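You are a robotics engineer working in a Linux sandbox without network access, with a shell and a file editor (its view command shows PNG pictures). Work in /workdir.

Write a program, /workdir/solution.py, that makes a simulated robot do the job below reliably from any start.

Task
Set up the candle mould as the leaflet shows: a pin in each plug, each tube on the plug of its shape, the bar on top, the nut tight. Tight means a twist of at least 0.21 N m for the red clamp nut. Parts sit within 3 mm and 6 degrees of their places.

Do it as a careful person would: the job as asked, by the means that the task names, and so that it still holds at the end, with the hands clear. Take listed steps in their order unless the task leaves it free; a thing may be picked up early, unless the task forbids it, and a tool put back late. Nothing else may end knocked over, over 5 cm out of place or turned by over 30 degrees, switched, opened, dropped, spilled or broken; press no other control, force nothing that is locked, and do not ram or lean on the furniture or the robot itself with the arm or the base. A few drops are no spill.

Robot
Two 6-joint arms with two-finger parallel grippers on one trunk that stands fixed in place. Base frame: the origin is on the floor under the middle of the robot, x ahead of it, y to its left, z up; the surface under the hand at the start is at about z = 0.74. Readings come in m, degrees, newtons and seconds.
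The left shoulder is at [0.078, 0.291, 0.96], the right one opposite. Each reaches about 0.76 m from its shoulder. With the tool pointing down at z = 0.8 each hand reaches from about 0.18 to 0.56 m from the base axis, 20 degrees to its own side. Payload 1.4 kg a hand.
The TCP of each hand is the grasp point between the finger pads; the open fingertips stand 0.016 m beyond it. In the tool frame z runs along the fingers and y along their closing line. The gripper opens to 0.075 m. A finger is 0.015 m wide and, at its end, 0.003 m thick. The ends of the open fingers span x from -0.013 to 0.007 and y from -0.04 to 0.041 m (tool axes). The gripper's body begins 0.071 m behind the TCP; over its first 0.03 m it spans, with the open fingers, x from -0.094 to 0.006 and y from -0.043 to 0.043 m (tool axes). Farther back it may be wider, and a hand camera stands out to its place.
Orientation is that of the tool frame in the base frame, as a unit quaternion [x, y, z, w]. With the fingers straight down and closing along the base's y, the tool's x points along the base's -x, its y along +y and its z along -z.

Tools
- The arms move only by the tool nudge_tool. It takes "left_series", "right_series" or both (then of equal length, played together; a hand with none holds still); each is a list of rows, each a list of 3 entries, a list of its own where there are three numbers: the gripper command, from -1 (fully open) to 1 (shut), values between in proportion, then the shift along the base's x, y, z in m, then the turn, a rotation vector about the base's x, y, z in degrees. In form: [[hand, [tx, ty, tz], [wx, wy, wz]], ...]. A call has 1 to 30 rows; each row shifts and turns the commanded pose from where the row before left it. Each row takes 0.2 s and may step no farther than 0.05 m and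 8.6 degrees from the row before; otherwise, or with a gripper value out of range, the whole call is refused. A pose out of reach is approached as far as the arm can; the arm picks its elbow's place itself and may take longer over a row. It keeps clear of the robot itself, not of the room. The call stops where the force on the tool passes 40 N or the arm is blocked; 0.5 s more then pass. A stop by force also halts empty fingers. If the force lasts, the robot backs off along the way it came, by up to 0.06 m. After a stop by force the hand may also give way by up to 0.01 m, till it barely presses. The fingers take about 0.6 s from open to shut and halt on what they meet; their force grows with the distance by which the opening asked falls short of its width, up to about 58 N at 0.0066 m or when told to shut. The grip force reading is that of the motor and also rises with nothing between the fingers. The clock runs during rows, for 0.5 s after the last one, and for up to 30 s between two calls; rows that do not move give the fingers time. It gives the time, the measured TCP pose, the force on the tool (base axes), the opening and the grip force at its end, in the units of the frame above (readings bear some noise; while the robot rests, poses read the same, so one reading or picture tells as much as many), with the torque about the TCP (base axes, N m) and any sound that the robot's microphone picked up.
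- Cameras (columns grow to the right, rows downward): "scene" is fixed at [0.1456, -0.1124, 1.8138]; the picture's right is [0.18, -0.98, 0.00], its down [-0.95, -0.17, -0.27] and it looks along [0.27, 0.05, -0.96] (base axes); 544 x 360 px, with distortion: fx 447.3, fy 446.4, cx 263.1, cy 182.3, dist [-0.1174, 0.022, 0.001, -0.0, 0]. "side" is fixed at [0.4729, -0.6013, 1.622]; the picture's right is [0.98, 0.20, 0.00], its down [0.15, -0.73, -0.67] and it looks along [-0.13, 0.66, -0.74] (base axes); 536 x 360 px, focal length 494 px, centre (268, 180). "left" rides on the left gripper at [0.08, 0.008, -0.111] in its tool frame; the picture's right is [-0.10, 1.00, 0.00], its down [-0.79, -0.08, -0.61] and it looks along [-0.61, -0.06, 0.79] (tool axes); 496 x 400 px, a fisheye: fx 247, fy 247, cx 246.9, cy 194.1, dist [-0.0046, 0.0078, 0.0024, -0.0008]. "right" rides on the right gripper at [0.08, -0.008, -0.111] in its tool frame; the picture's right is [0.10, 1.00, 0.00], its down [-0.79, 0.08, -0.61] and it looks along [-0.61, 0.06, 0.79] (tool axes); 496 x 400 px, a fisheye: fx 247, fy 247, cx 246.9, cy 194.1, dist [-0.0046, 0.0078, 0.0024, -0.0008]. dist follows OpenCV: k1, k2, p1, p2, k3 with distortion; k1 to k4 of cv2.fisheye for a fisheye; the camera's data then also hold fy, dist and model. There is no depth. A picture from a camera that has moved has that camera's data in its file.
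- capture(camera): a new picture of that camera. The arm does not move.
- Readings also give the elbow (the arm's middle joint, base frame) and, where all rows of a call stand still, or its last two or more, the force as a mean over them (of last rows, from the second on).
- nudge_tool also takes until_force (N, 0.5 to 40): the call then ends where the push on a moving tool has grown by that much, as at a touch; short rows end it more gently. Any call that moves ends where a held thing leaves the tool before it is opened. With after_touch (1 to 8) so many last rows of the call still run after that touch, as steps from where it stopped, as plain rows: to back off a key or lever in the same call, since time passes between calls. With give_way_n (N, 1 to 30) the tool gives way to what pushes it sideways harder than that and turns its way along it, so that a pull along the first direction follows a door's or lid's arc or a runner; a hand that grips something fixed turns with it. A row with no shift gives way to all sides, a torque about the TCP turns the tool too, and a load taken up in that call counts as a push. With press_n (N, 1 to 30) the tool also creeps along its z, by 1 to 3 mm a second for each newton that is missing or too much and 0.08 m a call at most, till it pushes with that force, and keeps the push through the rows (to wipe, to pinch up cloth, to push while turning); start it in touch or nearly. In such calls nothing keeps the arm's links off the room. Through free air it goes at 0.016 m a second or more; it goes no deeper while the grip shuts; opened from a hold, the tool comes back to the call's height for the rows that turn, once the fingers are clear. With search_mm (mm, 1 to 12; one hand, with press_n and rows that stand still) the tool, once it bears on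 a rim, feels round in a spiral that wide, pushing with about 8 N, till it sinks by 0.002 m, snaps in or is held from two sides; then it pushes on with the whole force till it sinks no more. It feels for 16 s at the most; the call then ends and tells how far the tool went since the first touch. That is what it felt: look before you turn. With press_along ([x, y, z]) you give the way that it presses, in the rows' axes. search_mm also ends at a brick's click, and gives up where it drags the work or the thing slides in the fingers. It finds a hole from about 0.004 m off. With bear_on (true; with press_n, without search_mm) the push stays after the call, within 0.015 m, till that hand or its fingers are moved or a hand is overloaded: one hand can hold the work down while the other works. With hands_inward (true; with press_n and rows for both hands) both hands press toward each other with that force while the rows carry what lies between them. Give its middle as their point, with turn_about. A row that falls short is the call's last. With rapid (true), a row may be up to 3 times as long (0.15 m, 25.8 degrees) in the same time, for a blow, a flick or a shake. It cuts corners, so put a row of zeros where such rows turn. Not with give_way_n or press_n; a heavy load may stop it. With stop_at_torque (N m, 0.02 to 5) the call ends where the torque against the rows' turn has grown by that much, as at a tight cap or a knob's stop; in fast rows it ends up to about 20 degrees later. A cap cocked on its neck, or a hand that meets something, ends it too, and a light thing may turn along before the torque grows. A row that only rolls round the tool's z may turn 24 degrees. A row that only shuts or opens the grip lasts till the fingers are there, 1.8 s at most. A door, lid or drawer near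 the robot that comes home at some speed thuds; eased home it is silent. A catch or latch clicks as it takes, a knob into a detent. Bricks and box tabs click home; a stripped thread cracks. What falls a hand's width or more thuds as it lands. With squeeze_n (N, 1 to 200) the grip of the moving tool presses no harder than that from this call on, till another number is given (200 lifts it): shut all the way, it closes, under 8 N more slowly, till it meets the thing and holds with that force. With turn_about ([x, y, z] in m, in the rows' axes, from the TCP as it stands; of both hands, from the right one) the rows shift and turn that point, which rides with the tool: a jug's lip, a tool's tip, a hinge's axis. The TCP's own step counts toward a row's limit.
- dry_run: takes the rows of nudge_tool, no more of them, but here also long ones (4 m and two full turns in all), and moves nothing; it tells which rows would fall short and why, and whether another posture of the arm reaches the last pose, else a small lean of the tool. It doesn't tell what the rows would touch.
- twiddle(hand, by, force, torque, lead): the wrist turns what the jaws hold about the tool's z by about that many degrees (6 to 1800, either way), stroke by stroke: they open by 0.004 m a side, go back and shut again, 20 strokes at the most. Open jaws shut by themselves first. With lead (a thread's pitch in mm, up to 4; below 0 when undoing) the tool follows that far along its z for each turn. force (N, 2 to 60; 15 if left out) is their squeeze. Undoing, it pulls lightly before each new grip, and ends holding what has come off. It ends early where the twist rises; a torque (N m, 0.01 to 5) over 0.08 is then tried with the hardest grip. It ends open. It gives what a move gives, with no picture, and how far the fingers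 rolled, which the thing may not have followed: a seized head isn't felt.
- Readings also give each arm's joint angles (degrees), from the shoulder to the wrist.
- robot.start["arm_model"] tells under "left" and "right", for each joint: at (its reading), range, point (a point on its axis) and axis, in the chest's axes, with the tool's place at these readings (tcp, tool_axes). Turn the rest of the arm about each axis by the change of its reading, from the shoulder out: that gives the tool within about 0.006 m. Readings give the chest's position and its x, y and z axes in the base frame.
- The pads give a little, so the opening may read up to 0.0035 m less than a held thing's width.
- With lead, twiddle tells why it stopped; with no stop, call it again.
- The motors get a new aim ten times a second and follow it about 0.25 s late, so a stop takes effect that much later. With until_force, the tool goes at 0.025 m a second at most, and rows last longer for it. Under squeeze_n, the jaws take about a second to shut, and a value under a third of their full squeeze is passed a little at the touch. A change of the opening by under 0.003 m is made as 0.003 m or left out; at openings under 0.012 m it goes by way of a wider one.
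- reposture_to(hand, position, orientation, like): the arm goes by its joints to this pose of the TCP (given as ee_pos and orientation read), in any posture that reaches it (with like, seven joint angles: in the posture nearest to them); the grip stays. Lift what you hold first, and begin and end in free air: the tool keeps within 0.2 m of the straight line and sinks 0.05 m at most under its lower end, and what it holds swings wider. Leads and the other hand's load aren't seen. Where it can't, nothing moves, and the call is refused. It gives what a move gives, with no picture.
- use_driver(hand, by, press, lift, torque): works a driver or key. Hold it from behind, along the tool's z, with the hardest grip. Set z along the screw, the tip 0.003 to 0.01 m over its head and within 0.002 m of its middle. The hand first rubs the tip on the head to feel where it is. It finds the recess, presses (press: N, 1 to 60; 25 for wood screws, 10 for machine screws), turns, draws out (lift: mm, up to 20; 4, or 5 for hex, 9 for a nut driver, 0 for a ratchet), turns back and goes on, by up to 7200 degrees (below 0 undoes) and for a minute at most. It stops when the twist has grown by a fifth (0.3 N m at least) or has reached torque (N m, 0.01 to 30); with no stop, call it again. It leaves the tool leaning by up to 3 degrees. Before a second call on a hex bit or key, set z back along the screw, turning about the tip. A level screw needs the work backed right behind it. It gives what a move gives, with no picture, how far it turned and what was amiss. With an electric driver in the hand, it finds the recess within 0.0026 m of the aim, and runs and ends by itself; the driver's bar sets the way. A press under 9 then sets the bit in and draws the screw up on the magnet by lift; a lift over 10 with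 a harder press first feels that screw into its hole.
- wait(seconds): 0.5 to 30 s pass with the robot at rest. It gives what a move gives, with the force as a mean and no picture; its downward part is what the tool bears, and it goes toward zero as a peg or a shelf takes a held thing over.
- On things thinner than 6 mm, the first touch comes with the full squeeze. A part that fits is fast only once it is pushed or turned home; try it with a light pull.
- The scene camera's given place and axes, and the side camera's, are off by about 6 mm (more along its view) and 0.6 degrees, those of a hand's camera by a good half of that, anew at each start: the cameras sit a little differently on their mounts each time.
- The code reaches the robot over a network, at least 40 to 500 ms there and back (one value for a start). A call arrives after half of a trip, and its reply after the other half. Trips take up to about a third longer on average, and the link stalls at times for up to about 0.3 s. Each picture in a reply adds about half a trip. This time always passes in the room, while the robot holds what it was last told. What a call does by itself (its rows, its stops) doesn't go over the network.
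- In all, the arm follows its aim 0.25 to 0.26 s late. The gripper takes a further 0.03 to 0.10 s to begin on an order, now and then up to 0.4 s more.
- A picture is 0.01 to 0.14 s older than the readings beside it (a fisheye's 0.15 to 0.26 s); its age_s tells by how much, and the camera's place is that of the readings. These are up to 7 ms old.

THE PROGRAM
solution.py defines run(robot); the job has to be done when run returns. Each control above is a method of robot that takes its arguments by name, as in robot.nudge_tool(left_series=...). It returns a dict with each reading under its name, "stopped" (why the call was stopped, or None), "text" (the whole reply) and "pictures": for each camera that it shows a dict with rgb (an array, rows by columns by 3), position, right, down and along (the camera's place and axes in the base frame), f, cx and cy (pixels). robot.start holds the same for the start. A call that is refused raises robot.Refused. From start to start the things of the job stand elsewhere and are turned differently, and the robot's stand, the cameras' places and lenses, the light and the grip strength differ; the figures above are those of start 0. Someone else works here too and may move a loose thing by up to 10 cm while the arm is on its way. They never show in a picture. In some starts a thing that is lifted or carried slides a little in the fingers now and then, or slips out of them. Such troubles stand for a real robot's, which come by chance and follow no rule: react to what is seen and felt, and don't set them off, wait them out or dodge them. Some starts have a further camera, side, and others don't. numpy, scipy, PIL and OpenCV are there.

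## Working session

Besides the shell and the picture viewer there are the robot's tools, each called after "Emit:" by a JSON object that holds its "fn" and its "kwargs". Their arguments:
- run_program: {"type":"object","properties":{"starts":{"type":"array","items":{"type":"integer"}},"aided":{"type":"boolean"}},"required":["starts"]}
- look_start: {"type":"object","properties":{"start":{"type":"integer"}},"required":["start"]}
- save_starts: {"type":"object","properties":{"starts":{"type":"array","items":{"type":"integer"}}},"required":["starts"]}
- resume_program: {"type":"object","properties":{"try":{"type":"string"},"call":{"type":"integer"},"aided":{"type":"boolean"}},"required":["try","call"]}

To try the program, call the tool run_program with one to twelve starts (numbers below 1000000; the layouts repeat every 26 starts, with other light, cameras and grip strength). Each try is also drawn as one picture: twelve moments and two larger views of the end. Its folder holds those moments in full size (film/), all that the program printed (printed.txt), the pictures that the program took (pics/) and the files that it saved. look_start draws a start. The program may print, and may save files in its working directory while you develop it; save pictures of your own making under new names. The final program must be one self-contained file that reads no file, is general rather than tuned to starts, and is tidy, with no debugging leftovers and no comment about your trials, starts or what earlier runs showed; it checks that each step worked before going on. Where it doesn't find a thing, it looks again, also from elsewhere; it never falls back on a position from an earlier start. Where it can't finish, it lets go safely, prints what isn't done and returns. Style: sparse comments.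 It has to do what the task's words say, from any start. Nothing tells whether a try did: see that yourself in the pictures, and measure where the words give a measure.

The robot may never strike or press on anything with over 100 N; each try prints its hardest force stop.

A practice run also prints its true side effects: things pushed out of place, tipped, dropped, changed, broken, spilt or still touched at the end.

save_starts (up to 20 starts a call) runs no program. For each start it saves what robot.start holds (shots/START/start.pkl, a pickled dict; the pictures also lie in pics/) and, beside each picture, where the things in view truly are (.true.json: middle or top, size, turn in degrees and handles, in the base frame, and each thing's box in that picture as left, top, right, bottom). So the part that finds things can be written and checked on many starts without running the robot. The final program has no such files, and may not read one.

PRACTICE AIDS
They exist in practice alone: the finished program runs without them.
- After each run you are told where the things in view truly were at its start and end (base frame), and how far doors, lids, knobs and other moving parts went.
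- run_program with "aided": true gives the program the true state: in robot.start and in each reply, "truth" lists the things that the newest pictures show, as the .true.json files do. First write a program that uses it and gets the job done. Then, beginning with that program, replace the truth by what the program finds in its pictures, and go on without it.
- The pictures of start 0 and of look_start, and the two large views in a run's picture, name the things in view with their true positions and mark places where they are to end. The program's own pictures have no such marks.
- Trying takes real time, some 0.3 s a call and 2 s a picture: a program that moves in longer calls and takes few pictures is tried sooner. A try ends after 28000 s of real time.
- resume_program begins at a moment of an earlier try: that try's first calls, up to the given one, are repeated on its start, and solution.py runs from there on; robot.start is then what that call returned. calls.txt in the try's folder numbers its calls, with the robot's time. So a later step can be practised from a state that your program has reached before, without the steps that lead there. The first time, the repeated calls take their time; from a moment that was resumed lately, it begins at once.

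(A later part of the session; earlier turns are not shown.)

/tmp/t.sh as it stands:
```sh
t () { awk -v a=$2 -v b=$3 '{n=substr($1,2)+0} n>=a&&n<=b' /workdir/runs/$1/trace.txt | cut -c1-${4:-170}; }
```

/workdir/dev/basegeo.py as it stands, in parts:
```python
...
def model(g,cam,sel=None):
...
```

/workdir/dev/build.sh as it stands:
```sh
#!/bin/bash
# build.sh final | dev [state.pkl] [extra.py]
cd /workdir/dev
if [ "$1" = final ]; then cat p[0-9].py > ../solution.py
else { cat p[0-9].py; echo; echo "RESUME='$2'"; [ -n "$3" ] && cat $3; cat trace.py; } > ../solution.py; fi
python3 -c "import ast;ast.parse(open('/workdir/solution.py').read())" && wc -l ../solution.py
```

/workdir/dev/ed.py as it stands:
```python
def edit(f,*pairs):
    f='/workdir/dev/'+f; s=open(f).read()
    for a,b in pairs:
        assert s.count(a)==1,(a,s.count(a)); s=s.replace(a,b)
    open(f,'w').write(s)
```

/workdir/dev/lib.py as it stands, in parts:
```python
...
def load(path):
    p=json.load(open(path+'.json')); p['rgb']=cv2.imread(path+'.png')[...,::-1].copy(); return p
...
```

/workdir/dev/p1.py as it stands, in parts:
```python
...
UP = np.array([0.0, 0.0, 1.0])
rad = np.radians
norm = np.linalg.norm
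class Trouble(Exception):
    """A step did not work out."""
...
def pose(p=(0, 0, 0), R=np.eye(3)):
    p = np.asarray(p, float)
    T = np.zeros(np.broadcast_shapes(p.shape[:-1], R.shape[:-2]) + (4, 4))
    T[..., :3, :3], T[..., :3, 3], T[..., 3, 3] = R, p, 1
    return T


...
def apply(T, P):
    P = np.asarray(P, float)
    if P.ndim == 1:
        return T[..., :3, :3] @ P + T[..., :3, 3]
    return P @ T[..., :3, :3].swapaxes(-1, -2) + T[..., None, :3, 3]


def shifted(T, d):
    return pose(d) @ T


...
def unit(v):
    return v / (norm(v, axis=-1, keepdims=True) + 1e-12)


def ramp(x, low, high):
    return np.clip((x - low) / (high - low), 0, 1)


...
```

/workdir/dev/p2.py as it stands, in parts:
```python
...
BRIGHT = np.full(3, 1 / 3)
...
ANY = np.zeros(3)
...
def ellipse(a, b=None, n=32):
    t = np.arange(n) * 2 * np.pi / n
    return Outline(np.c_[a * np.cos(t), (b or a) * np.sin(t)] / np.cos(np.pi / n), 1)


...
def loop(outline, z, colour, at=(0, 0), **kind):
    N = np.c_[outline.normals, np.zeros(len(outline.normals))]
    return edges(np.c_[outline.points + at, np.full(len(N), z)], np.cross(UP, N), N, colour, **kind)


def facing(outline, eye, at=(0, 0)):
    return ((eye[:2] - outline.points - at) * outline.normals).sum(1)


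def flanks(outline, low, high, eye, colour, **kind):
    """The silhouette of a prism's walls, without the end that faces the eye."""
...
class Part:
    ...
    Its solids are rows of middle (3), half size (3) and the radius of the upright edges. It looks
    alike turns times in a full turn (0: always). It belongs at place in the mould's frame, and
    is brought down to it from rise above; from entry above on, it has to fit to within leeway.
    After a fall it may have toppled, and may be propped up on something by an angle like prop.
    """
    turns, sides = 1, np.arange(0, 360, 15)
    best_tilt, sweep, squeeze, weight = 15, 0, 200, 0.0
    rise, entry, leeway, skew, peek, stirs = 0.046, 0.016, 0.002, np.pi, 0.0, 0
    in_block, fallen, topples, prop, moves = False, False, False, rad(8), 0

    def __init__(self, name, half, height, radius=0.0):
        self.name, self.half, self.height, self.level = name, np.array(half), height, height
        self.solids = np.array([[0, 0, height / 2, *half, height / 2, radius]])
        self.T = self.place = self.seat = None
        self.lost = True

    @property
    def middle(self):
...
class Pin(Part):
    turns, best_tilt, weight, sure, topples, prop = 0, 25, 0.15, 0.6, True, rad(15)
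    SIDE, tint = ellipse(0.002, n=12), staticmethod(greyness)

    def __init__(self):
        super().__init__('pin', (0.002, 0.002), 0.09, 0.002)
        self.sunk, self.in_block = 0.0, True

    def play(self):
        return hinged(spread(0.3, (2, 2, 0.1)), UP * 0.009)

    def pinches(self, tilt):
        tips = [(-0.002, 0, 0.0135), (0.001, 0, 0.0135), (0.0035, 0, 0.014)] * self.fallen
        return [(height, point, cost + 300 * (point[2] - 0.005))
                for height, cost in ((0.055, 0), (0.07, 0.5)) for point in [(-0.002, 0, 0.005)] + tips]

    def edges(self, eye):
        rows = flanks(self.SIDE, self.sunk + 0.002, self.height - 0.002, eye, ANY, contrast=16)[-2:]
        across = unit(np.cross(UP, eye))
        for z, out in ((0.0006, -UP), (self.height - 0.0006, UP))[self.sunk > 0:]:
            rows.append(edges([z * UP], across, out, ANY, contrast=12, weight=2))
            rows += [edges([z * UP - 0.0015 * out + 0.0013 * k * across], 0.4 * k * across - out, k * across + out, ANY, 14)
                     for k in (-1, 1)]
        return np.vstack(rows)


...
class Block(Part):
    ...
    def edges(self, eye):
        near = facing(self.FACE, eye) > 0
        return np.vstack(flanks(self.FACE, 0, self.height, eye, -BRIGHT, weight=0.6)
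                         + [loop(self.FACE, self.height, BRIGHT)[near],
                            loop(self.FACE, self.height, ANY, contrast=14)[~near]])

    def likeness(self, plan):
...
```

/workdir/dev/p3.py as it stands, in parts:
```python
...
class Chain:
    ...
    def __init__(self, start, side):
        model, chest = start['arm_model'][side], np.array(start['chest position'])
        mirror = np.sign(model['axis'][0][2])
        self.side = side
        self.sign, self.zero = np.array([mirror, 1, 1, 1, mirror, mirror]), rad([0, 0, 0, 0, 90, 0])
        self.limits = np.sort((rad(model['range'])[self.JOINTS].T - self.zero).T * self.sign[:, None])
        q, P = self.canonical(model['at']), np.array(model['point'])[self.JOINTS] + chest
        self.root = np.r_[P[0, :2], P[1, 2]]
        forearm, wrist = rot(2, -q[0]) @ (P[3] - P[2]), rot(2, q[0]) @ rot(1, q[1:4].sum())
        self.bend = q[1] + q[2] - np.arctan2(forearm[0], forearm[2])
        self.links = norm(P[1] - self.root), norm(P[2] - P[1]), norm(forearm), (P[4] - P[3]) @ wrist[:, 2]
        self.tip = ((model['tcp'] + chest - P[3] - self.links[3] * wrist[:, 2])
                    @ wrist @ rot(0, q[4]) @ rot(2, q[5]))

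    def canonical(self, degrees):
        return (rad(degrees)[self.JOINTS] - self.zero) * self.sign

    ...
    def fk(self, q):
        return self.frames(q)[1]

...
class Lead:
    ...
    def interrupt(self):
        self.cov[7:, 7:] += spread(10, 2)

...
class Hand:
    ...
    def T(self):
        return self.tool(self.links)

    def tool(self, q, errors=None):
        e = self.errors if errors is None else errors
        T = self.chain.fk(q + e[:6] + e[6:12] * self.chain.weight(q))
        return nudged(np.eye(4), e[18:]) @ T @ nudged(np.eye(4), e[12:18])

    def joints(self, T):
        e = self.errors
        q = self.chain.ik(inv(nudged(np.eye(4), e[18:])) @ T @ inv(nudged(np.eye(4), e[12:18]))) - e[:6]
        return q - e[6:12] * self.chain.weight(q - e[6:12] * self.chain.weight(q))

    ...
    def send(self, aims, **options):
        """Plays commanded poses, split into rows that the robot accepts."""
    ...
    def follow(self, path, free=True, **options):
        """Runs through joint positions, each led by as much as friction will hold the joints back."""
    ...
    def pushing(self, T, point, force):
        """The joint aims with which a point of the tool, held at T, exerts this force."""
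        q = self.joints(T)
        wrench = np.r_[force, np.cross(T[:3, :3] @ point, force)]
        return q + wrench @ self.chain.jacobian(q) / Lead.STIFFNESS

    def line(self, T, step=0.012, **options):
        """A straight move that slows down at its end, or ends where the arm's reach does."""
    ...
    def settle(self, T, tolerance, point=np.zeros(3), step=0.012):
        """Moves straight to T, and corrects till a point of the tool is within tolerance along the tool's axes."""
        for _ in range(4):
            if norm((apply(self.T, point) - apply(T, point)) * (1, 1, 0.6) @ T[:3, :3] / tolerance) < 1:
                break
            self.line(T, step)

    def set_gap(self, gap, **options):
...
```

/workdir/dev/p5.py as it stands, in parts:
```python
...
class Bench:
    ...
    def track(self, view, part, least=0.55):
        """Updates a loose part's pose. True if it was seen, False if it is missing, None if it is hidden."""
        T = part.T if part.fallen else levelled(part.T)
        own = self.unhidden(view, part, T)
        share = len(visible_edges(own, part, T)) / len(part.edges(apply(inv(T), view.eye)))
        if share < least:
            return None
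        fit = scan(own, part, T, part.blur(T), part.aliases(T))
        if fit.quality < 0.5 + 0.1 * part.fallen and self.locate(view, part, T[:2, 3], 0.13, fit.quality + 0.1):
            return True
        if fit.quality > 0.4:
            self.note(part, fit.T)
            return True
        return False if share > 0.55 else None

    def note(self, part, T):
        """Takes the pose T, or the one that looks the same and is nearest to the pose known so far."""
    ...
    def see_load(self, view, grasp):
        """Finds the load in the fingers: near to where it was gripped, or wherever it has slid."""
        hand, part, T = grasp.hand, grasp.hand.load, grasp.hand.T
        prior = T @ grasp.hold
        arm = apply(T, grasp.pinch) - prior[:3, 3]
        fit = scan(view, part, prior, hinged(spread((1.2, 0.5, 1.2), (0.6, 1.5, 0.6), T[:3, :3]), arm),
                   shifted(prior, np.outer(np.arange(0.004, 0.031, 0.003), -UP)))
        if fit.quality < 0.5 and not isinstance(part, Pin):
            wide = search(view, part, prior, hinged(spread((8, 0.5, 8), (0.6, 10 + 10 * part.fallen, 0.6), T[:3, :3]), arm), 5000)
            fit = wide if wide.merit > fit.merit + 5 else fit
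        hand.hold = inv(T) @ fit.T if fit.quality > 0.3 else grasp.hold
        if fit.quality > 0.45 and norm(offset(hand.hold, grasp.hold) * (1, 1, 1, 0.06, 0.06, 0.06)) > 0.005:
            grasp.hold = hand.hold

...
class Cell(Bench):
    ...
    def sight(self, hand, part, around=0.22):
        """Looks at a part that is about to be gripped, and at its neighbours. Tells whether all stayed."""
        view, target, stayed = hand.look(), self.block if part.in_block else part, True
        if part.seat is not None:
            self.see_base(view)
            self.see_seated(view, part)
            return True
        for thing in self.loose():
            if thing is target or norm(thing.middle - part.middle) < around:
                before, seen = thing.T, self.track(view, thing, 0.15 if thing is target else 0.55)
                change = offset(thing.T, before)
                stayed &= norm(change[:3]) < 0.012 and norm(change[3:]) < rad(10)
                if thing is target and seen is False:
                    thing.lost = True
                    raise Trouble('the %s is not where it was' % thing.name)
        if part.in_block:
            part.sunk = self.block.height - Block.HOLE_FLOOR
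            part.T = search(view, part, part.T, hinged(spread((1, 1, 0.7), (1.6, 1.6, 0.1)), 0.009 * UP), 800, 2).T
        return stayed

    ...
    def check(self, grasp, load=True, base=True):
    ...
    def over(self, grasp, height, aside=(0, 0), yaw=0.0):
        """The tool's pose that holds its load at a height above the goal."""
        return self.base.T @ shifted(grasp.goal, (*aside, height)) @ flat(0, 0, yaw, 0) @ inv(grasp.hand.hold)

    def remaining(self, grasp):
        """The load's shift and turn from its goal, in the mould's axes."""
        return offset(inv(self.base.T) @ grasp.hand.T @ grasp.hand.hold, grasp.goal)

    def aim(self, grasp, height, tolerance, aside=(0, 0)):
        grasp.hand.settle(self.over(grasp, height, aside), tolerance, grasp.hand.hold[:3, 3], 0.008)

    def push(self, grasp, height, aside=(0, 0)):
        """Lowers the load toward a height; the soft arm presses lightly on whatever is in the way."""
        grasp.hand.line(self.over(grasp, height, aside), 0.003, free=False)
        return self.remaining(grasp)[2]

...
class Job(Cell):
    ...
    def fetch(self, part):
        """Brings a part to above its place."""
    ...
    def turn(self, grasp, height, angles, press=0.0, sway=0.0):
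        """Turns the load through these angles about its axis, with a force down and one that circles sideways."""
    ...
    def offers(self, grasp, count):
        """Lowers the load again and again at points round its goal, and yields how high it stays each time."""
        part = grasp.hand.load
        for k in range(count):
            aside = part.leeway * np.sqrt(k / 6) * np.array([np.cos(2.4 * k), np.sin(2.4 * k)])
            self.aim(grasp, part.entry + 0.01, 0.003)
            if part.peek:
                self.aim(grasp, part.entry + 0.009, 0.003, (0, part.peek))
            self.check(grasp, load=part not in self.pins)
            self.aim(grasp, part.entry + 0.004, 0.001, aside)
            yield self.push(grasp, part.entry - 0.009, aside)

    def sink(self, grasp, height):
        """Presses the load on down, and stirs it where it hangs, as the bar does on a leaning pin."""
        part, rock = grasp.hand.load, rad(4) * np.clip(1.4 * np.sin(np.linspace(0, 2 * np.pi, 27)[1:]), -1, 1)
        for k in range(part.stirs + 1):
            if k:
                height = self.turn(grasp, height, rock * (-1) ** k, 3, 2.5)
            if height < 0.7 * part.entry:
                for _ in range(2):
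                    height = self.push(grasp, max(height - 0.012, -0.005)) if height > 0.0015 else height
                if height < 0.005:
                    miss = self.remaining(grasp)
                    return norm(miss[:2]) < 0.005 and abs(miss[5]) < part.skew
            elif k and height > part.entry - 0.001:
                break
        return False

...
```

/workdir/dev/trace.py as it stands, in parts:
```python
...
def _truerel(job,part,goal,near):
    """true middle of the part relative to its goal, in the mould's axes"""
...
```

```bash
cd /workdir; . /tmp/t.sh; t 028_start42 262 385 160 | grep -E "check|push|turn|trouble|left|grasp" | cut -c1-150
```

```text
[270 562s]  check [-55.7 -97.2 -53.    0.    0.2 -59.2] gap 30.8 hold [ 2.2  0.1  1.5  0.1  0.3 -0.1] err [ 3.3 -0.2 -0.7] (-70.0, 1)
[271 568s]   travel left [ 0.9 -1.3 -0.7 -0.3 -0.1 -0. ]
[272 568s]  check [-3.9 -0.8 39.5 -0.   0.4 -0.6] gap 30.8 hold [ 2.4 -0.1  1.3  0.1  0.3 -0.1] err [ 0.2  1.2 -0.2] (-10.0, 1)
[274 571s]  check [-1.8 -0.6 22.9 -0.7  0.5 -0.2] gap 30.8 hold [ 2.4  0.1  1.3  0.2  0.2 -0.1] err [0.2 0.5 0.2] (-10.0, 1)
[279 582s]  push to 3.0 [-3.8 -4.5 12.  -1.2  0.9 -0. ] F [1.0, 0.3, 3.4]
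[280 588s]  turn at 12.0 [ 0.4 -0.5 11.1 -0.1  0.   0.1] F [2.9, -3.3, 1.1] Tz 0.0
[282 590s]  check [ 2.5 -0.9 21.   0.3 -0.2  0.3] gap 30.8 hold [ 2.4  0.   1.2  0.2  0.3 -0.2] err [0.4 1.1 0.3] (-9.0, 0)
[287 600s]  push to 3.0 [-4.7 -5.8 12.9 -1.8  1.1 -0.1] F [-0.5, 0.2, 4.1]
[288 607s]  turn at 12.9 [-0.  -1.6 12.7 -0.2  0.1  0. ] F [1.8, -2.1, 0.6] Tz 0.01
[290 609s]  check [-0.1  0.6 20.7  0.1 -0.1  0.1] gap 30.8 hold [ 2.2  0.1  1.4  0.1  0.3 -0.1] err [ 0.9  0.6 -0. ] (-10.0, 0)
[294 618s]  push to 3.0 [-3.7 -6.4 12.7 -1.6  1.   0. ] F [0.2, -1.2, 3.1]
[295 624s]  turn at 12.7 [ 0.9 -1.  11.8 -0.2  0.1  0.1] F [3.3, -2.8, 1.3] Tz 0.01
[297 626s]  check [ 0.7  0.9 20.7  0.4 -0.1 -0.1] gap 30.8 hold [ 2.6 -0.   1.   0.1  0.3 -0.1] err [0.7 0.9 0. ] (-10.0, 0)
[300 633s]  push to 3.0 [-3.2 -4.7 12.7 -1.4  1.   0.1] F [0.5, 0.6, 3.5]
[301 639s]  turn at 12.7 [ 1.  -0.7 12.  -0.1  0.   0.1] F [3.8, -2.2, 1.3] Tz 0.0
[303 641s]  check [-0.8  0.  21.7  0.2 -0.1  0.1] gap 30.8 hold [ 2.4  0.   1.1  0.2  0.4 -0.2] err [ 0.2  1.  -0. ] (-10.0, 0)
[308 652s]  push to 3.0 [-5.  -4.9 12.9 -1.5  1.1 -0.1] F [-0.6, 0.5, 4.3]
[309 658s]  turn at 12.9 [ 0.9 -0.3 11.8  0.  -0.1  0. ] F [3.6, -2.7, 1.9] Tz -0.01
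[311 660s]  check [ 0.7 -0.7 22.1  0.   0.1 -0. ] gap 30.8 hold [ 2.3  0.   1.3  0.2  0.4 -0.1] err [0.7 0.3 0.4] (-10.0, 0)
[316 670s]  push to 3.0 [-4.2 -6.2 12.9 -1.5  1.2 -0.2] F [0.1, -0.5, 3.8]
[317 677s]  turn at 12.9 [ 1.1 -0.9 11.9  0.   0.1 -0. ] F [1.4, -1.9, 0.2] Tz 0.05
[319 679s]  check [-1.1  1.  21.6  0.4 -0.1 -0.1] gap 30.8 hold [ 2.5 -0.1  1.1  0.1  0.5 -0.1] err [-0.1  1.  -0.1] (-10.0, 0)
[322 686s]  push to 3.0 [-3.6 -4.2 12.9 -1.5  0.8  0.1] F [1.1, -1.2, 2.8]
[323 692s]  turn at 12.9 [ 1.5  1.3 11.2  0.3 -0.1 -0.1] F [1.5, -2.1, -0.5] Tz 0.03
[325 694s]  check [-0.1 -0.6 21.4  0.1  0.2  0. ] gap 30.8 hold [ 2.2  0.   1.5  0.1  0.4 -0.1] err [-0.1  0.4 -0.3] (-9.0, 0)
[329 703s]  push to 3.0 [-4.5 -7.6 12.8 -1.6  0.9  0.1] F [0.1, 0.6, 3.6]
[330 709s]  turn at 12.8 [ 0.  -1.  12.3 -0.1  0.1 -0. ] F [3.3, -3.1, 0.9] Tz 0.04
[332 711s]  check [-1.4  0.2 21.6  0.   0.1 -0.1] gap 30.8 hold [ 2.2  0.1  1.5  0.1  0.4 -0.1] err [ 0.6  0.2 -0.1] (-9.0, 0)
[335 718s]  push to 3.0 [-3.  -5.5 13.  -1.7  1.2  0. ] F [-0.5, 0.0, 3.3]
[336 724s]  turn at 13.0 [ 1.1  1.3 11.5  0.3 -0.3 -0.1] F [3.7, -2.5, -0.6] Tz 0.04
[338 726s]  check [-0.2  0.3 21.4  0.2 -0.1 -0.1] gap 30.8 hold [ 2.3 -0.   1.2  0.1  0.6 -0.1] err [ 0.8  1.2 -0.3] (-9.0, 0)
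[343 737s]  push to 3.0 [-5.4 -5.6 12.8 -1.6  1.  -0. ] F [-0.4, 0.3, 3.8]
[344 743s]  turn at 12.8 [-0.1 -0.3 11.9 -0.1  0.1  0. ] F [3.0, -2.4, -0.3] Tz -0.01
[346 745s]  check [ 0.4 -0.2 22.1  0.   0.1  0. ] gap 30.8 hold [ 2.2  0.   1.4  0.1  0.5 -0.1] err [0.4 0.8 0.4] (-9.0, 0)
[351 756s]  push to 3.0 [-3.1 -7.1 12.6 -1.7  1.2 -0. ] F [-0.1, -0.1, 3.8]
[352 762s]  turn at 12.6 [ 1.3  0.4 11.5  0.1  0.  -0. ] F [3.0, -3.5, 0.6] Tz 0.0
[354 764s]  check [ 1.  -0.7 22.7  0.3  0.1  0.2] gap 30.8 hold [ 2.1  0.   1.5  0.1  0.6 -0.1] err [ 0.   0.3 -0. ] (-9.0, 0)
[357 771s]  push to 3.0 [-3.9 -4.4 12.8 -1.5  1.  -0.1] F [-0.7, 1.3, 3.9]
[358 777s]  turn at 12.8 [ 1.8  0.8 11.6 -0.  -0.1  0. ] F [1.6, -2.2, 0.9] Tz 0.02
[358 777s] ! trouble the nut does not take the thread
[361 784s]   travel left [ 1.3 -1.   1.4 -0.2 -0.1  0.1]
[362 784s]  check [-1.8 -0.3 41.  -0.1  0.1  0.2] gap 30.8 hold [ 2.2  0.1  1.4  0.1  0.6 -0.1] err [0.2 0.7 0.3] (-9.0, 0)
[364 786s]  check [-1.7 -0.9 23.4 -0.2  0.4 -0.1] gap 30.8 hold [ 2.1  0.1  1.5  0.2  0.6 -0.1] err [ 0.3  0.1 -0.3] (-9.0, 0)
[367 793s]  push to 3.0 [-4.2 -5.2 12.3 -1.5  1.1 -0. ] F [0.5, -0.5, 3.7]
[368 800s]  turn at 12.3 [ 1.1  1.7 10.2  0.2 -0.1 -0.1] F [4.1, -4.0, 0.3] Tz 0.01
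[369 804s]  turn at 10.2 [  0.4  -0.1   6.5   0.1  -0.6 -89.8] F [-7.2, 0.9, 0.4] Tz 0.04
[370 806s]  turn at 6.5 [  0.   -0.3   7.6  -0.1  -0.6 -89.9] F [-3.8, -0.2, -7.1] Tz 0.04
[371 807s]  turn at 7.6 [  0.2  -0.2   7.   -0.1  -0.6 -89.9] F [-4.7, -0.1, -0.4] Tz 0.02
[375 813s] left [ 0.5  0.6  7.2  0.1  0.2 -0.3] (array([ 0. , -0. ,  7.7]), 261.0, 0)
[377 820s]   travel left [-0.8  1.2 -1.9  0.   0.1 -0.1]
[380 823s] grasp nut cost 3.0 left tilt 25 pinch [ 0.   0.  12.5] 
[383 831s]  turn at 7.5 [  0.5  -0.4   4.3   0.4  -0.4 -90.2] F [-8.8, 3.2, -3.2] Tz 0.04
[385 837s]  turn at 7.2 [ 0.7  0.1  5.4  0.4 -0.1 -0.2] F [-4.0, 3.2, -0.3] Tz -0.04
```

```bash
cd /workdir; for d in runs/028_* runs/02[567]_*; do s=$(awk '/start_nut/{f=1} /tighten/{f=0} f' $d/trace.txt | grep -E "push to|turn at" | sed -E 's/.*(push|turn) (to|at) [-0-9.]+ \[ *([-0-9.]+) +([-0-9.]+) +([-0-9.]+) +[-0-9.]+ +[-0-9.]+ +([-0-9.]+) *\].*/\1 \3 \4 \5 \6/' | awk '{ if ($5>-45) printf "%s(%.0f,%.0f)%s ", substr($1,1,1),$2,$3,$4; else printf "S%s ",$4}' | cut -c1-200); [ -n "$s" ] && echo "${d:5} $(grep 'grasp nut' $d/trace.txt | grep -v rough | head -1 | awk '{print $7,$9}') $s"; done
```

```text
028_start27 right 15 p(0,-1)12.8 t(7,2)10.4 p(-0,-0)8.3 S8.2 S9.4 S8.6 
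028_start28 right 40 p(-0,0)6.7 S5.3 S8.6 S8.4 
028_start31 right 35 p(-0,0)7.5 S7.8 S9.2 S9. 
028_start32 left 20 p(-2,-3)11. t(0,-4)11.5 p(-1,-1)11.1 t(2,0)10.2 S6.2 S7.7 S7.1 
028_start34 right 25 p(-1,1)7.9 S6.9 S8.9 S8.3 
028_start40 right 35 p(3,-1)10.9 t(-0,4)11.5 p(3,-2)12.1 t(0,2)9.1 S6.4 S9.9 S8.4 
028_start41 left 35 p(0,-0)8.1 S7.2 S8.6 S7.6 
028_start42 left 40 p(-4,-4)12. t(0,-0)11.1 p(-5,-6)12.9 t(-0,-2)12.7 p(-4,-6)12.7 t(1,-1)11.8 p(-3,-5)12.7 t(1,-1)12. p(-5,-5)12.9 t(1,-0)11.8 p(-4,-6)12.9 t(1,-1)11.9 p(-4,-4)12.9 t(2,1)11.2 p(-4,-8)12.8 t(0,-1)12.3 p(
028_start44 left 20 p(-0,-1)8. S6.4 S7. S6.9 
028_start45 right 40 p(0,2)6.1 S5.5 S9.4 p(0,0)7.3 S5.2 S8.6 S7.3 
```

```bash
cd /workdir; . /tmp/t.sh; t 028_start42 272 300 130; cd dev; python3 - <<'E'
from rp import *
np.set_printoptions(precision=2)
log,_=pickle.load(open('/workdir/runs/028_start42/log.pkl','rb'))
for c in range(273,296):
    n,k,r=log[c]
    th={t['name']:t for t in r.get('truth',[])}
    nut=[t for n_,t in th.items() if 'clamp nut' in n_]; b=[t for n_,t in th.items() if 'mould base' in n_]
    print(c,n,r.get('left_joint angles'),r.get('left_ft_force'),[(t['centre'],t['tilt']) for t in nut],[t['centre'] for t in b])
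E
```

```text
[272 568s]     fit nut q 0.83 sup 30 [-0.2 -0.1 -0.2 -0.1  0.3  0. ]
[272 568s]     fit base q 0.75 sup 21 [ 0.3  2.7 -0.3  0.   0.1  0.5]
[272 568s]     fit crown q 0.39 sup 47 [-0.3 -0.   0.6  0.  -0.1  0.1]
[272 568s]  check [-3.9 -0.8 39.5 -0.   0.4 -0.6] gap 30.8 hold [ 2.4 -0.1  1.3  0.1  0.3 -0.1] err [ 0.2  1.2 -0.2] (-10.0, 1)
[273 571s]    line True [ 1.2 -1.1  1.7 -0.4 -0.6 -0. ]
[274 571s]     fit nut q 0.87 sup 32 [-0.1  0.1 -0.2 -0.1  0.2 -0. ]
[274 571s]     fit base q 0.74 sup 22 [ 1.3  0.7  0.2 -0.   0.1  0.1]
[274 571s]     fit crown q 0.39 sup 46 [-0.4  0.1  0.9  0.1 -0.  -0. ]
[274 571s]  check [-1.8 -0.6 22.9 -0.7  0.5 -0.2] gap 30.8 hold [ 2.4  0.1  1.3  0.2  0.2 -0.1] err [0.2 0.5 0.2] (-10.0, 1)
[275 573s]    line True [-1.7  1.  -0.2  0.   0.2  0.2]
[276 575s]    line True [ 1.4  0.1  0.1 -0.  -0.4  0.2]
[277 577s]    line True [ 1.2 -0.1  0.2 -0.  -0.3  0.1]
[278 579s]    line True [-0.5 -0.2  0.2 -0.1  0.3 -0.2]
[279 582s]    line True [ 4.1 -3.5  8.9 -0.9 -1.2 -0. ]
[279 582s]  push to 3.0 [-3.8 -4.5 12.  -1.2  0.9 -0. ] F [1.0, 0.3, 3.4]
[280 588s]  turn at 12.0 [ 0.4 -0.5 11.1 -0.1  0.   0.1] F [2.9, -3.3, 1.1] Tz 0.0
[281 590s]    line True [-0.5  0.6 -1.9  0.2  0.1  0.1]
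[282 590s]     fit nut q 0.86 sup 31 [-0.3  0.  -0.2 -0.2  0.4  0. ]
[282 590s]     fit base q 0.73 sup 24 [-1.4 -1.5 -0.2  0.1  0.1 -0.1]
[282 590s]     fit crown q 0.41 sup 43 [-0.1 -0.1  0.5 -0.  -0.  -0.1]
[282 590s]  check [ 2.5 -0.9 21.   0.3 -0.2  0.3] gap 30.8 hold [ 2.4  0.   1.2  0.2  0.3 -0.2] err [0.4 1.1 0.3] (-9.0, 0)
[283 592s]    line True [ 1.4  0.2  1.  -0.2 -0.2  0.1]
[284 594s]    line True [-1.3  1.9 -2.5  0.3  0.3  0.1]
[285 596s]    line True [ 1.1 -1.2  0.4 -0.4 -0.4  0.1]
[286 598s]    line True [ 0.2 -1.1  0.3 -0.3 -0.1 -0.1]
[287 600s]    line True [ 5.4 -4.   9.7 -1.2 -1.8 -0.1]
[287 600s]  push to 3.0 [-4.7 -5.8 12.9 -1.8  1.1 -0.1] F [-0.5, 0.2, 4.1]
[288 607s]  turn at 12.9 [-0.  -1.6 12.7 -0.2  0.1  0. ] F [1.8, -2.1, 0.6] Tz 0.01
[289 609s]    line True [-0.8  0.3 -1.1 -0.   0.1  0.2]
[290 609s]     fit nut q 0.87 sup 31 [ 0.   0.  -0.3 -0.1  0.3  0. ]
[290 609s]     fit base q 0.79 sup 25 [ 0.3  0.3 -0.   0.1  0.1  0.1]
[290 609s]     fit crown q 0.45 sup 45 [-0.2 -0.1  0.4 -0.  -0.  -0. ]
[290 609s]  check [-0.1  0.6 20.7  0.1 -0.1  0.1] gap 30.8 hold [ 2.2  0.1  1.4  0.1  0.3 -0.1] err [ 0.9  0.6 -0. ] (-10.0, 0)
[291 611s]    line True [ 1.3 -0.9  2.7 -0.3 -0.5  0. ]
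[292 613s]    line True [-1.7  1.3 -2.1  0.2  0.2  0. ]
[293 615s]    line True [-0.7  0.4 -0.3  0.3  0.3  0. ]
[294 618s]    line True [ 5.3 -3.4  9.4 -1.  -1.6  0. ]
[294 618s]  push to 3.0 [-3.7 -6.4 12.7 -1.6  1.   0. ] F [0.2, -1.2, 3.1]
[295 624s]  turn at 12.7 [ 0.9 -1.  11.8 -0.2  0.1  0.1] F [3.3, -2.8, 1.3] Tz 0.01
[296 626s]    line True [-0.5 -0.1 -1.3  0.2  0.4 -0.1]
[297 626s]     fit nut q 0.82 sup 30 [-0.5  0.1 -0.1 -0.1  0.4  0. ]
[297 626s]     fit base q 0.75 sup 24 [-0.1 -0.5 -0.1  0.2  0.1  0.1]
[297 626s]     fit crown q 0.43 sup 43 [-0.2 -0.1  0.6 -0.  -0.  -0. ]
[297 626s]  check [ 0.7  0.9 20.7  0.4 -0.1 -0.1] gap 30.8 hold [ 2.6 -0.   1.   0.1  0.3 -0.1] err [0.7 0.9 0. ] (-10.0, 0)
[298 628s]    line True [ 0.8 -1.   0.4 -0.4 -0.3  0.1]
[299 630s]    line True [-0.1 -0.4 -0.6 -0.2 -0.   0.1]
[300 633s]    line True [ 4.7 -3.3  9.5 -1.  -1.4  0.1]
[300 633s]  push to 3.0 [-3.2 -4.7 12.7 -1.4  1.   0.1] F [0.5, 0.6, 3.5]
273 nudge_tool [33.7, 27.5, 0.0, 98.9, 16.0, 101.7, 15.6] [0.4, 0.1, 0.9] [([0.481, 0.043, 0.87], 1)] [[0.48, 0.045, 0.796]]
274 capture None None [([0.481, 0.043, 0.87], 1)] [[0.48, 0.045, 0.796]]
275 nudge_tool [33.4, 28.1, 0.0, 99.2, 16.3, 101.8, 15.9] [-0.9, -0.4, 0.8] [([0.48, 0.046, 0.863], 0)] [[0.48, 0.045, 0.796]]
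276 nudge_tool [33.4, 28.4, 0.0, 98.9, 15.6, 102.0, 15.6] [-2.3, 1.6, -0.1] [([0.483, 0.046, 0.864], 0)] [[0.48, 0.045, 0.796]]
277 nudge_tool [33.4, 28.4, 0.0, 98.8, 15.8, 101.8, 15.5] [-1.7, 1.2, 1.0] [([0.483, 0.045, 0.864], 0)] [[0.48, 0.045, 0.796]]
278 nudge_tool [33.3, 28.3, 0.0, 98.6, 16.5, 101.3, 15.5] [0.1, -0.1, -1.6] [([0.481, 0.045, 0.864], 0)] [[0.48, 0.045, 0.796]]
279 nudge_tool [33.6, 28.9, 0.0, 99.8, 13.1, 101.7, 15.7] [1.0, 0.3, 3.4] [([0.487, 0.043, 0.86], 2)] [[0.48, 0.045, 0.796]]
280 nudge_tool [33.3, 28.7, 0.0, 99.4, 15.0, 101.8, 15.5] [2.9, -3.3, 1.1] [([0.483, 0.046, 0.859], 0)] [[0.48, 0.045, 0.796]]
281 nudge_tool [33.5, 27.9, 0.0, 98.2, 17.3, 101.9, 15.6] [-0.4, -0.6, -2.8] [([0.482, 0.047, 0.868], 0)] [[0.48, 0.045, 0.796]]
282 capture None None [([0.482, 0.047, 0.868], 0)] [[0.48, 0.045, 0.796]]
283 nudge_tool [33.9, 28.3, 0.0, 99.1, 15.6, 101.9, 15.7] [0.2, 0.1, 1.3] [([0.482, 0.044, 0.863], 0)] [[0.48, 0.045, 0.796]]
284 nudge_tool [34.0, 28.4, 0.0, 99.5, 15.9, 102.1, 15.7] [-1.1, 1.5, -0.9] [([0.478, 0.046, 0.86], 1)] [[0.48, 0.045, 0.796]]
285 nudge_tool [34.1, 28.2, 0.0, 99.3, 15.0, 101.9, 15.8] [-0.2, -0.2, -3.1] [([0.482, 0.042, 0.863], 1)] [[0.48, 0.045, 0.796]]
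286 nudge_tool [34.1, 28.2, 0.0, 99.2, 15.5, 101.7, 15.7] [-1.4, 0.8, -1.3] [([0.48, 0.042, 0.863], 0)] [[0.48, 0.045, 0.796]]
287 nudge_tool [34.1, 28.8, 0.0, 100.4, 11.9, 101.9, 15.5] [-0.5, 0.2, 4.1] [([0.486, 0.039, 0.86], 2)] [[0.48, 0.045, 0.796]]
288 nudge_tool [33.7, 28.7, 0.0, 99.4, 14.8, 101.9, 15.5] [1.8, -2.1, 0.6] [([0.482, 0.043, 0.86], 0)] [[0.48, 0.045, 0.796]]
289 nudge_tool [34.0, 27.7, 0.0, 98.6, 16.9, 102.0, 15.9] [-0.9, 1.4, -2.4] [([0.48, 0.044, 0.868], 0)] [[0.48, 0.045, 0.796]]
290 capture None None [([0.48, 0.044, 0.868], 0)] [[0.48, 0.045, 0.796]]
291 nudge_tool [33.7, 28.0, 0.0, 99.2, 15.4, 101.8, 15.6] [-0.2, 0.1, 0.5] [([0.482, 0.043, 0.865], 1)] [[0.48, 0.045, 0.796]]
292 nudge_tool [33.7, 28.2, 0.0, 99.7, 15.6, 101.8, 15.6] [-1.5, 0.5, 1.1] [([0.478, 0.045, 0.861], 0)] [[0.48, 0.045, 0.796]]
293 nudge_tool [33.8, 28.4, 0.0, 98.9, 16.3, 101.8, 15.6] [-2.0, 1.7, -0.7] [([0.48, 0.044, 0.863], 0)] [[0.48, 0.045, 0.796]]
294 nudge_tool [33.7, 28.8, 0.0, 100.2, 12.3, 101.8, 15.6] [0.2, -1.2, 3.1] [([0.486, 0.04, 0.86], 2)] [[0.48, 0.045, 0.796]]
295 nudge_tool [33.5, 28.4, 0.0, 99.9, 14.5, 101.7, 15.6] [3.3, -2.8, 1.3] [([0.481, 0.045, 0.859], 0)] [[0.48, 0.045, 0.796]]
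```

```bash
cd /workdir/dev; python3 - <<'E'
from rp import *
log,_=pickle.load(open('/workdir/runs/028_start27/log.pkl','rb'))
for c in (218,219,221,225,232,252,256,len(log)-1):
    n,k,r=log[c]
    print(c,[(t['name'][:12],t['centre'],t['tilt']) for t in r.get('truth',[]) if 'round' in t['name'] or (c>300 and 'wick pin'==t['name'])])
E
. /tmp/t.sh; t 028_start27 288 312 150 | grep -E "check|push|turn|!|left|grasp|STOP|SOUND"
```

```text
218 [('round mould ', [0.48, 0.048, 0.808], 2)]
219 [('round mould ', [0.479, 0.046, 0.804], 2)]
221 [('round mould ', [0.48, 0.046, 0.799], 2)]
225 [('round mould ', [0.48, 0.046, 0.799], 2)]
232 [('round mould ', [0.48, 0.046, 0.799], 2)]
252 [('round mould ', [0.48, 0.045, 0.795], 0)]
256 [('round mould ', [0.48, 0.045, 0.795], 0)]
479 [('wick pin', [0.48, -0.155, 0.805], 0), ('wick pin', [0.48, -0.1, 0.805], 1), ('wick pin', [0.481, -0.012, 0.805], 2), ('round mould ', [0.48, 0.045, 0.795], 0)]
[291 660s] grasp bar cost 3.0 right tilt 10 pinch [0.  0.  8.5] 
[295 668s] ! slip [('wick bar', [0.358, -0.043, 0.745], 0)] hand [361.7 -55.6 757. ]
[295 668s] STOP stopped in row 9 (right hand): the held thing left the tool; the commanded pose is now the measured one
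[295 668s] ! trouble the bar slipped out of the fingers
[301 684s] ! found bar [360.1 -53.8 745. ] lean 3
[307 701s] grasp bar cost 3.0 right tilt 10 pinch [0.  0.  8.5] 
```

```bash
cd /workdir; for d in runs/028_*; do awk '/==== step/{s=$6} /push to/{p=$0} /\] left /{ if (s=="set_tube") {sub(/.*push to [-0-9.]+ /,"",p); sub(/ F.*/,"",p); l=$0; sub(/.*left /,"",l); print p" | "l}}' $d/trace.txt; done | sed -E 's/array|[][(),]//g' | awk '{printf "push z %4.1f lean %.1f | seen z %4.1f | true z %s tilt %s\n",$3,sqrt($4*$4+$5*$5),$10,$16,$18}' | sort -k3,3n | awk 'NR%2==0 || NR>30'
```

```text
push z -0.9 lean 0.1 | seen z  0.3 | true z 0.2 tilt 0
push z -0.7 lean 0.1 | seen z  1.0 | true z 0.2 tilt 0
push z -0.6 lean 0.1 | seen z  0.2 | true z 0.2 tilt 0
push z -0.6 lean 0.3 | seen z  0.0 | true z 0.2 tilt 0
push z -0.5 lean 0.3 | seen z -0.3 | true z 0.2 tilt 0
push z -0.4 lean 0.4 | seen z  0.5 | true z 0.2 tilt 0
push z -0.1 lean 0.5 | seen z  0.1 | true z 0.2 tilt 0
push z  0.0 lean 0.3 | seen z  0.5 | true z 0.2 tilt 0
push z  0.1 lean 0.0 | seen z  0.5 | true z 0.2 tilt 0
push z  0.1 lean 0.4 | seen z  0.3 | true z 0.2 tilt 0
push z  0.3 lean 0.1 | seen z  1.1 | true z 0.2 tilt 0
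push z  0.7 lean 0.2 | seen z  0.8 | true z 0.2 tilt 0
push z  0.8 lean 0.3 | seen z  0.5 | true z 0.2 tilt 0
push z  1.0 lean 0.2 | seen z  1.1 | true z 0.2 tilt 0
push z  1.1 lean 0.1 | seen z  0.3 | true z 0.2 tilt 0
push z  1.1 lean 0.2 | seen z  2.0 | true z 0.2 tilt 0
push z  1.2 lean 0.1 | seen z  0.6 | true z 0.2 tilt 0
push z  1.2 lean 0.1 | seen z  1.0 | true z 0.2 tilt 0
push z  1.2 lean 0.2 | seen z  1.0 | true z 0.2 tilt 0
push z  1.3 lean 0.1 | seen z  0.9 | true z 0.2 tilt 0
push z  1.5 lean 0.2 | seen z  1.1 | true z 0.2 tilt 0
push z  1.5 lean 0.4 | seen z  0.5 | true z 0.2 tilt 0
push z  1.5 lean 0.5 | seen z  0.4 | true z 0.2 tilt 0
push z  2.2 lean 0.3 | seen z  3.0 | true z 0.2 tilt 0
push z 11.8 lean 0.3 | seen z  0.7 | true z 0.2 tilt 0
```

```bash
cd /workdir/dev; cat ed.py; cat > /tmp/e1.py <<'E'
from ed import edit
edit('p2.py',
("""        near = facing(self.FACE, eye) > 0
        return np.vstack(flanks(self.FACE, 0, self.height, eye, -BRIGHT, weight=0.6)
                         + [loop(self.FACE, self.height, BRIGHT)[near],
                            loop(self.FACE, self.height, ANY, contrast=14)[~near]])
""","""        return np.vstack(flanks(self.FACE, 0, self.height, eye, ANY, contrast=14, weight=0.6)
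                         + [loop(self.FACE, self.height, ANY, contrast=14)])
"""),
("""    in_block, fallen, topples, prop, moves = False, False, False, rad(8), 0
""","""    in_block, fallen, topples, prop, moves, misses = False, False, False, rad(8), 0, 0
    slides = np.arange(0.004, 0.031, 0.003)
"""),
("""    SIDE, tint = ellipse(0.002, n=12), staticmethod(greyness)
""","""    SIDE, tint, slides = ellipse(0.002, n=12), staticmethod(greyness), ()
"""))
edit('p3.py',
("""        q, P = self.canonical(model['at'])""","""        # Folded any tighter, the forearm meets the shoulder.
        self.limits[2, 1] = rad(155)
        q, P = self.canonical(model['at'])"""),
("""            if norm((apply(self.T, point) - apply(T, point)) * (1, 1, 0.6) @ T[:3, :3] / tolerance) < 1:
                break
            self.line(T, step)
""","""            miss = (apply(self.T, point) - apply(T, point)) * (1, 1, 0.6)
            if norm(miss) < tolerance or not self.line(T, step):
                break
"""),
("corrects till a point of the tool is within tolerance along the tool's axes.","corrects till a point of the tool is within tolerance."))
edit('p5.py',
("        if fit.quality > 0.4:\n            self.note(part, fit.T)\n            return True\n",
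 "        if fit.quality > max(0.4 - 0.08 * part.misses, 0.2):\n            self.note(part, fit.T)\n            return True\n"),
("                    thing.lost = True\n","                    thing.lost, thing.misses = True, thing.misses + 1\n"),
("np.outer(np.arange(0.004, 0.031, 0.003), -UP)","np.outer(part.slides, -UP)"),
("            yield self.push(grasp, part.entry - 0.009, aside)\n",
"""            height = self.push(grasp, part.entry - 0.009, aside)
            if part in self.pins and height > part.entry + 0.004:
                # Seen along its length, a pin hardly shows a slide, but it touches down early.
                grasp.hold = grasp.hold @ pose(UP * (part.entry - height))
                raise Trouble('the pin slid in the fingers')
            yield height
"""),
("return norm(miss[:2]) < 0.005 and abs(miss[5]) < part.skew","return norm(miss[:2]) < 0.008 and abs(miss[5]) < part.skew"))
E
PYTHONPATH=. python3 /tmp/e1.py; grep -n "settle(\|\.aim(" p*.py | grep -v "def "; cat sv5.py | head -40; cat x_nut3.py | head -30
```

```text
def edit(f,*pairs):
    f='/workdir/dev/'+f; s=open(f).read()
    for a,b in pairs:
        assert s.count(a)==1,(a,s.count(a)); s=s.replace(a,b)
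    open(f,'w').write(s)
p5.py:293:                hand.settle(shifted(part.T @ grasp.G, UP * clear), 0.004)
p5.py:295:                    hand.settle(shifted(part.T @ grasp.G, UP * clear), 0.002, grasp.pinch)
p5.py:303:            hand.settle(part.T @ grasp.G, 0.0012, grasp.pinch, 0.008)
p5.py:354:        grasp.hand.settle(self.over(grasp, height, aside), tolerance, grasp.hand.hold[:3, 3], 0.008)
p5.py:373:        self.aim(grasp, 0.022, 0.002)
p5.py:468:            self.aim(grasp, part.entry + 0.01, 0.003)
p5.py:470:                self.aim(grasp, part.entry + 0.009, 0.003, (0, part.peek))
p5.py:472:            self.aim(grasp, part.entry + 0.004, 0.001, aside)
p5.py:560:            self.aim(grasp, height, 0.0016)
from lib import *
o=pickle.load(open(f'../runs/009_start0/out.pkl','rb')); st=pickle.load(open('../shots/0/start.pkl','rb'))
np.set_printoptions(precision=2)
im=np.full((6*150,1500,3),255,np.uint8)
for a,side in enumerate(('left','right')):
    ch=Chain(st,side); mine=ch.fk(ch.read(st)); real=mine.copy(); L=[];X=[]
    for tag,t,C,Q,F in o:
        for c in C[a]:
            T=ch.fk(c); d=offset(T,mine); mine=T
            real=nudged(real,np.r_[d[:3].round(4),rad(np.degrees(d[3:]).round(2))])
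        if tag=='s': L.append(np.degrees(ch.ik(real)-Q[a])); X.append(offset(real,ch.fk(Q[a]))*np.repeat([1e3,57.3],3))
    L=np.array(L).reshape(6,24,6); X=np.array(X).reshape(6,24,6)
    print(side); print(np.c_[L.mean(1),L.std(1)]); print(np.c_[X.mean(1),X.std(1)])
    for b in ([0,1,4],[2,3]):
        Z=L[b]-L[b].mean(1,keepdims=True); print(np.corrcoef(Z.reshape(-1,6).T)); print('auto',(Z[:,1:]*Z[:,:-1]).mean((0,1))/Z.var((0,1)))
    for j in range(6):
      y0=j*150+75; cv2.line(im,(a*750,y0),(a*750+740,y0),(200,200,200)); cv2.putText(im,'J%d'%(j+1),(a*750,y0-50),0,.5,(0,0,0))
      for b in range(6):
        pts=np.array([(a*750+10+b*122+i*4.7,y0-60*l) for i,l in enumerate(L[b,:,j])]).astype(np.int32)
        cv2.polylines(im,[pts],False,[(255,0,0),(0,0,255)][b%2],1,cv2.LINE_AA)
        for p in pts: cv2.circle(im,tuple(map(int,p)),2,(0,0,0),-1)
cv2.imwrite('/tmp/a.png',im)
WATCH=('nut','wick bar','base')
def spin(self, grasp, a0, a1, height, press, step=8, **opt):
    hand=grasp.hand
    n=int(abs(a1-a0)/step)+2
    path=[hand.pushing(self.base.T @ flat(0,0,rad(a),height) @ grasp.goal @ inv(hand.hold), hand.hold[:3,3], (0,0,-press)) for a in np.linspace(a0,a1,n)[1:]]
    ok=hand.follow(path+path[-1:]*2, free=False, **opt)
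    lead=hand.chain.ik(hand.aim)-hand.q
    P('  spin',a0,a1,ok,_rel(self,grasp),'F',hand.reply[hand.side+'_ft_force'],'T',hand.reply[hand.side+'_wrist_torque'])
def finish(self):
    grasp=self.grasp; hand=grasp.hand
    for h in self.hands:
        h.lead=Lead(h.chain)
    hand.take(R.wait(seconds=0.5)); hand.aim=hand.chain.fk(hand.q+rad([0.1,0.8,-0.4,0.4,1.,2.1])); hand.grip=1
    for rep in range(3):
        hand.follow([hand.links],free=False)
        hand.set_gap(0.04)
        spin(self,grasp,-90,0,0.001,0,7.5)
        hand.set_gap(0,squeeze_n=40)
        for a in range(0,-90,-10):
            spin(self,grasp,a,a-10,0.001,0,2.5)
            hand.look()
Job.finish=finish
```

```bash
cd /workdir/dev; cat > x_nut4.py <<'E'
def _th(job):
    t=_truerel(job,job.nut,job.grasp.goal,apply(job.grasp.hand.T@job.grasp.hand.hold,UP*.0075))
    return '%.0f'%t[0][2] if t else '?'
def stirB(self,grasp,height,n,revs,press,sway):
    hand=grasp.hand; ph=np.linspace(0,2*np.pi*revs,n); s=sway*ramp(ph,0,2)*ramp(ph[::-1],0,3)
    F=np.c_[s*np.cos(ph),s*np.sin(ph),-np.linspace(*press,n)]
    path=[hand.pushing(self.over(grasp,height),hand.hold[:3,3],f) for f in F]
    hand.follow(path+path[-1:],free=False); return self.remaining(grasp)[2]
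def start_nut(self,nut):
    grasp=self.fetch(nut); hand=grasp.hand; res={}
    for k in range(6):
        aside=0.002*np.array([np.cos(2.4*k),np.sin(2.4*k)])
        for v in 'ABCD':
            self.aim(grasp,nut.entry+.01,.003)
            if v=='A': self.check(grasp)
            self.aim(grasp,nut.entry+.003,.0015,aside)
            if v=='A':
                h=self.turn(grasp,.0125,np.zeros(24),2,1.8); h=self.turn(grasp,h,np.zeros(4),4)
            if v=='B': h=stirB(self,grasp,.0125,54,6,(1,4.5),1.3)
            if v=='C': h=stirB(self,grasp,.0125,54,6,(1,3.5),0.7)
            if v=='D':
                hand.line(self.over(grasp,.012,aside),.003,free=False)
                hand.send([hand.aim]*2,press_n=3,search_mm=4,press_along=[0,0,-1]); h=self.remaining(grasp)[2]
                if k==0: P(hand.reply['text'][-500:])
                hand.aim=hand.chain.fk(hand.q); hand.lead.interrupt()
            res.setdefault(v,[]).append('%.1f/%s(%.0f)'%(h*1e3,_th(self),norm(self.remaining(grasp)[:2])*1e3))
            hand.line(shifted(hand.T,.012*UP))
    for v in res: P('! ',v,*res[v])
    Job.TRIES=1; raise Trouble('drill over')
Job.start_nut=start_nut; Job.TRIES=1; Job.give_up=lambda s:None
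E
grep "==== step 10" ../runs/028_start42/trace.txt; ./build.sh dev /workdir/runs/028_start42/state10.pkl x_nut4.py
```

```text
[254 537s] ==== step 10 start_nut ['nut']
2073 ../solution.py
```

Emit:
{"fn": "resume_program", "kwargs": {"try": "028_start42", "call": 254, "aided": true}}

```text
start 42: the program ran to its end; ended at 1287 s after 259 calls; force stops 0; side effects: mould nut is still touched; picture: runs/029_start42/film.png
truly, at the start (base frame, m): wick pin middle [0.382, -0.146, 0.793], turned -118.0 degrees; wick pin middle [0.414, -0.163, 0.793], turned -118.0 degrees; wick pin middle [0.446, -0.18, 0.793], turned -118.0 degrees; wick pin middle [0.478, -0.196, 0.793], turned -118.0 degrees; round mould tube middle [0.572, 0.169, 0.775], turned 96.0 degrees; square mould tube middle [0.523, 0.28, 0.775], turned 34.0 degrees; oval mould tube middle [0.32, 0.204, 0.775], turned 11.0 degrees; hexagonal mould tube middle [0.419, 0.238, 0.775], turned -161.0 degrees; wick bar middle [0.317, -0.073, 0.745], turned -94.0 degrees; red clamp nut middle [0.575, -0.014, 0.747], turned -160.0 degrees; candle mould base middle [0.48, 0.045, 0.796], turned -90.0 degrees; orange ring tile middle [0.349, -0.427, 0.754], turned -82.0 degrees; indigo ring tile middle [0.349, -0.515, 0.754], turned -82.0 degrees; green ring tile middle [0.349, -0.339, 0.754], turned -98.0 degrees; yellow ring tile middle [0.423, -0.427, 0.754], turned -98.0 degrees; magenta ring tile middle [0.423, -0.515, 0.754], turned -98.0 degrees
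truly, at the end (base frame, m): wick pin middle [0.477, 0.145, 0.805], turned -78.0 degrees; wick pin middle [0.478, 0.088, 0.805], turned -104.0 degrees; wick pin middle [0.481, 0.0, 0.805], turned -76.0 degrees; wick pin middle [0.482, -0.055, 0.805], turned -120.0 degrees; round mould tube middle [0.479, 0.145, 0.795], turned 21.0 degrees; square mould tube middle [0.479, 0.089, 0.795], turned -90.0 degrees; oval mould tube middle [0.48, 0.0, 0.795], turned -91.0 degrees; hexagonal mould tube middle [0.48, -0.055, 0.795], turned 150.0 degrees; wick bar middle [0.479, 0.045, 0.835], turned -88.0 degrees; red clamp nut middle [0.467, 0.032, 0.857], turned -121.0 degrees; candle mould base middle [0.48, 0.045, 0.796], turned -90.0 degrees; wick pin block middle [0.429, -0.171, 0.753], turned -117.0 degrees; leaflet middle [0.711, 0.045, 0.873], turned -90.0 degrees; violet ring tile middle [0.497, -0.339, 0.754], turned -90.0 degrees; teal ring tile middle [0.423, -0.339, 0.754], turned -86.0 degrees; red ring tile middle [0.571, -0.339, 0.754], turned -86.0 degrees
[512 1287s] !  A 6.8/8(2) 6.7/9(12) 6.4/9(11) 9.9/12(1) -21.5/-21(36) 5.1/8(12)
[512 1287s] !  B 7.2/8(1) 9.8/13(7) 6.8/9(9) 10.9/13(3) 2.2/3(20) 10.4/13(7)
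[512 1287s] !  C 11.0/13(3) 5.6/8(3) 7.1/9(9) 11.2/13(3) 2.4/4(19) 10.3/13(3)
[512 1287s] !  D 10.3/13(1) 4.4/8(1) 6.7/9(9) 7.8/9(1) 6.3/8(11) 10.8/14(4)
[512 1287s] ! trouble drill over
[512 1287s] ! GIVE UP drill over
[513 1287s] DONE pin 3.0/0/3 pin 2.2/0/3 pin 1.4/0/2 pin 2.0/0/3 squ 1.0/0/0 ova 1.0/179/0 rou 1.0/0/0 hex 0.2/0/0 bar 1.0/2/0 nut 20.8/0/6
```

```bash
cd /workdir/dev; cat > x_nut4.py <<'E'
def _th(job):
    t=_truerel(job,job.nut,job.grasp.goal,apply(job.grasp.hand.T@job.grasp.hand.hold,UP*.0075))
    return '%.0f'%t[0][2] if t else '?'
def start_nut(self,nut):
    grasp=self.fetch(nut); hand=grasp.hand; res={}
    T=self.over(grasp,.012); q=hand.joints(T); d=apply(hand.tool(hand.pushing(T,hand.hold[:3,3],(0,0,-1))),hand.hold[:3,3])-apply(T,hand.hold[:3,3])
    P('! compliance',self.base.T[:3,:3].T@d*1e3)
    for k in range(9):
        for v,drift in (('P',0),('Q',0.0012),('R',0.0022)):
            aside=nut.leeway*np.sqrt(k/12)*np.array([np.cos(2.4*k),np.sin(2.4*k)])+drift*unit(np.array([4.,5.3]))
            self.aim(grasp,nut.entry+.01,.003)
            if v=='P': self.check(grasp)
            self.aim(grasp,nut.entry+.004,.001,aside)
            h=self.push(grasp,nut.entry-.009,aside)
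            res.setdefault(v,[]).append('%.0f/%s(%.0f,%.0f)'%(h*1e3,_th(self),*self.remaining(grasp)[:2]*1e3))
    hand.line(shifted(hand.T,.02*UP))
    for v in res: P('! ',v,*res[v])
    raise Trouble('drill over')
Job.start_nut=start_nut; Job.TRIES=1; Job.give_up=lambda s:None
E
./build.sh dev /workdir/runs/028_start42/state10.pkl x_nut4.py
```

```text
2062 ../solution.py
```

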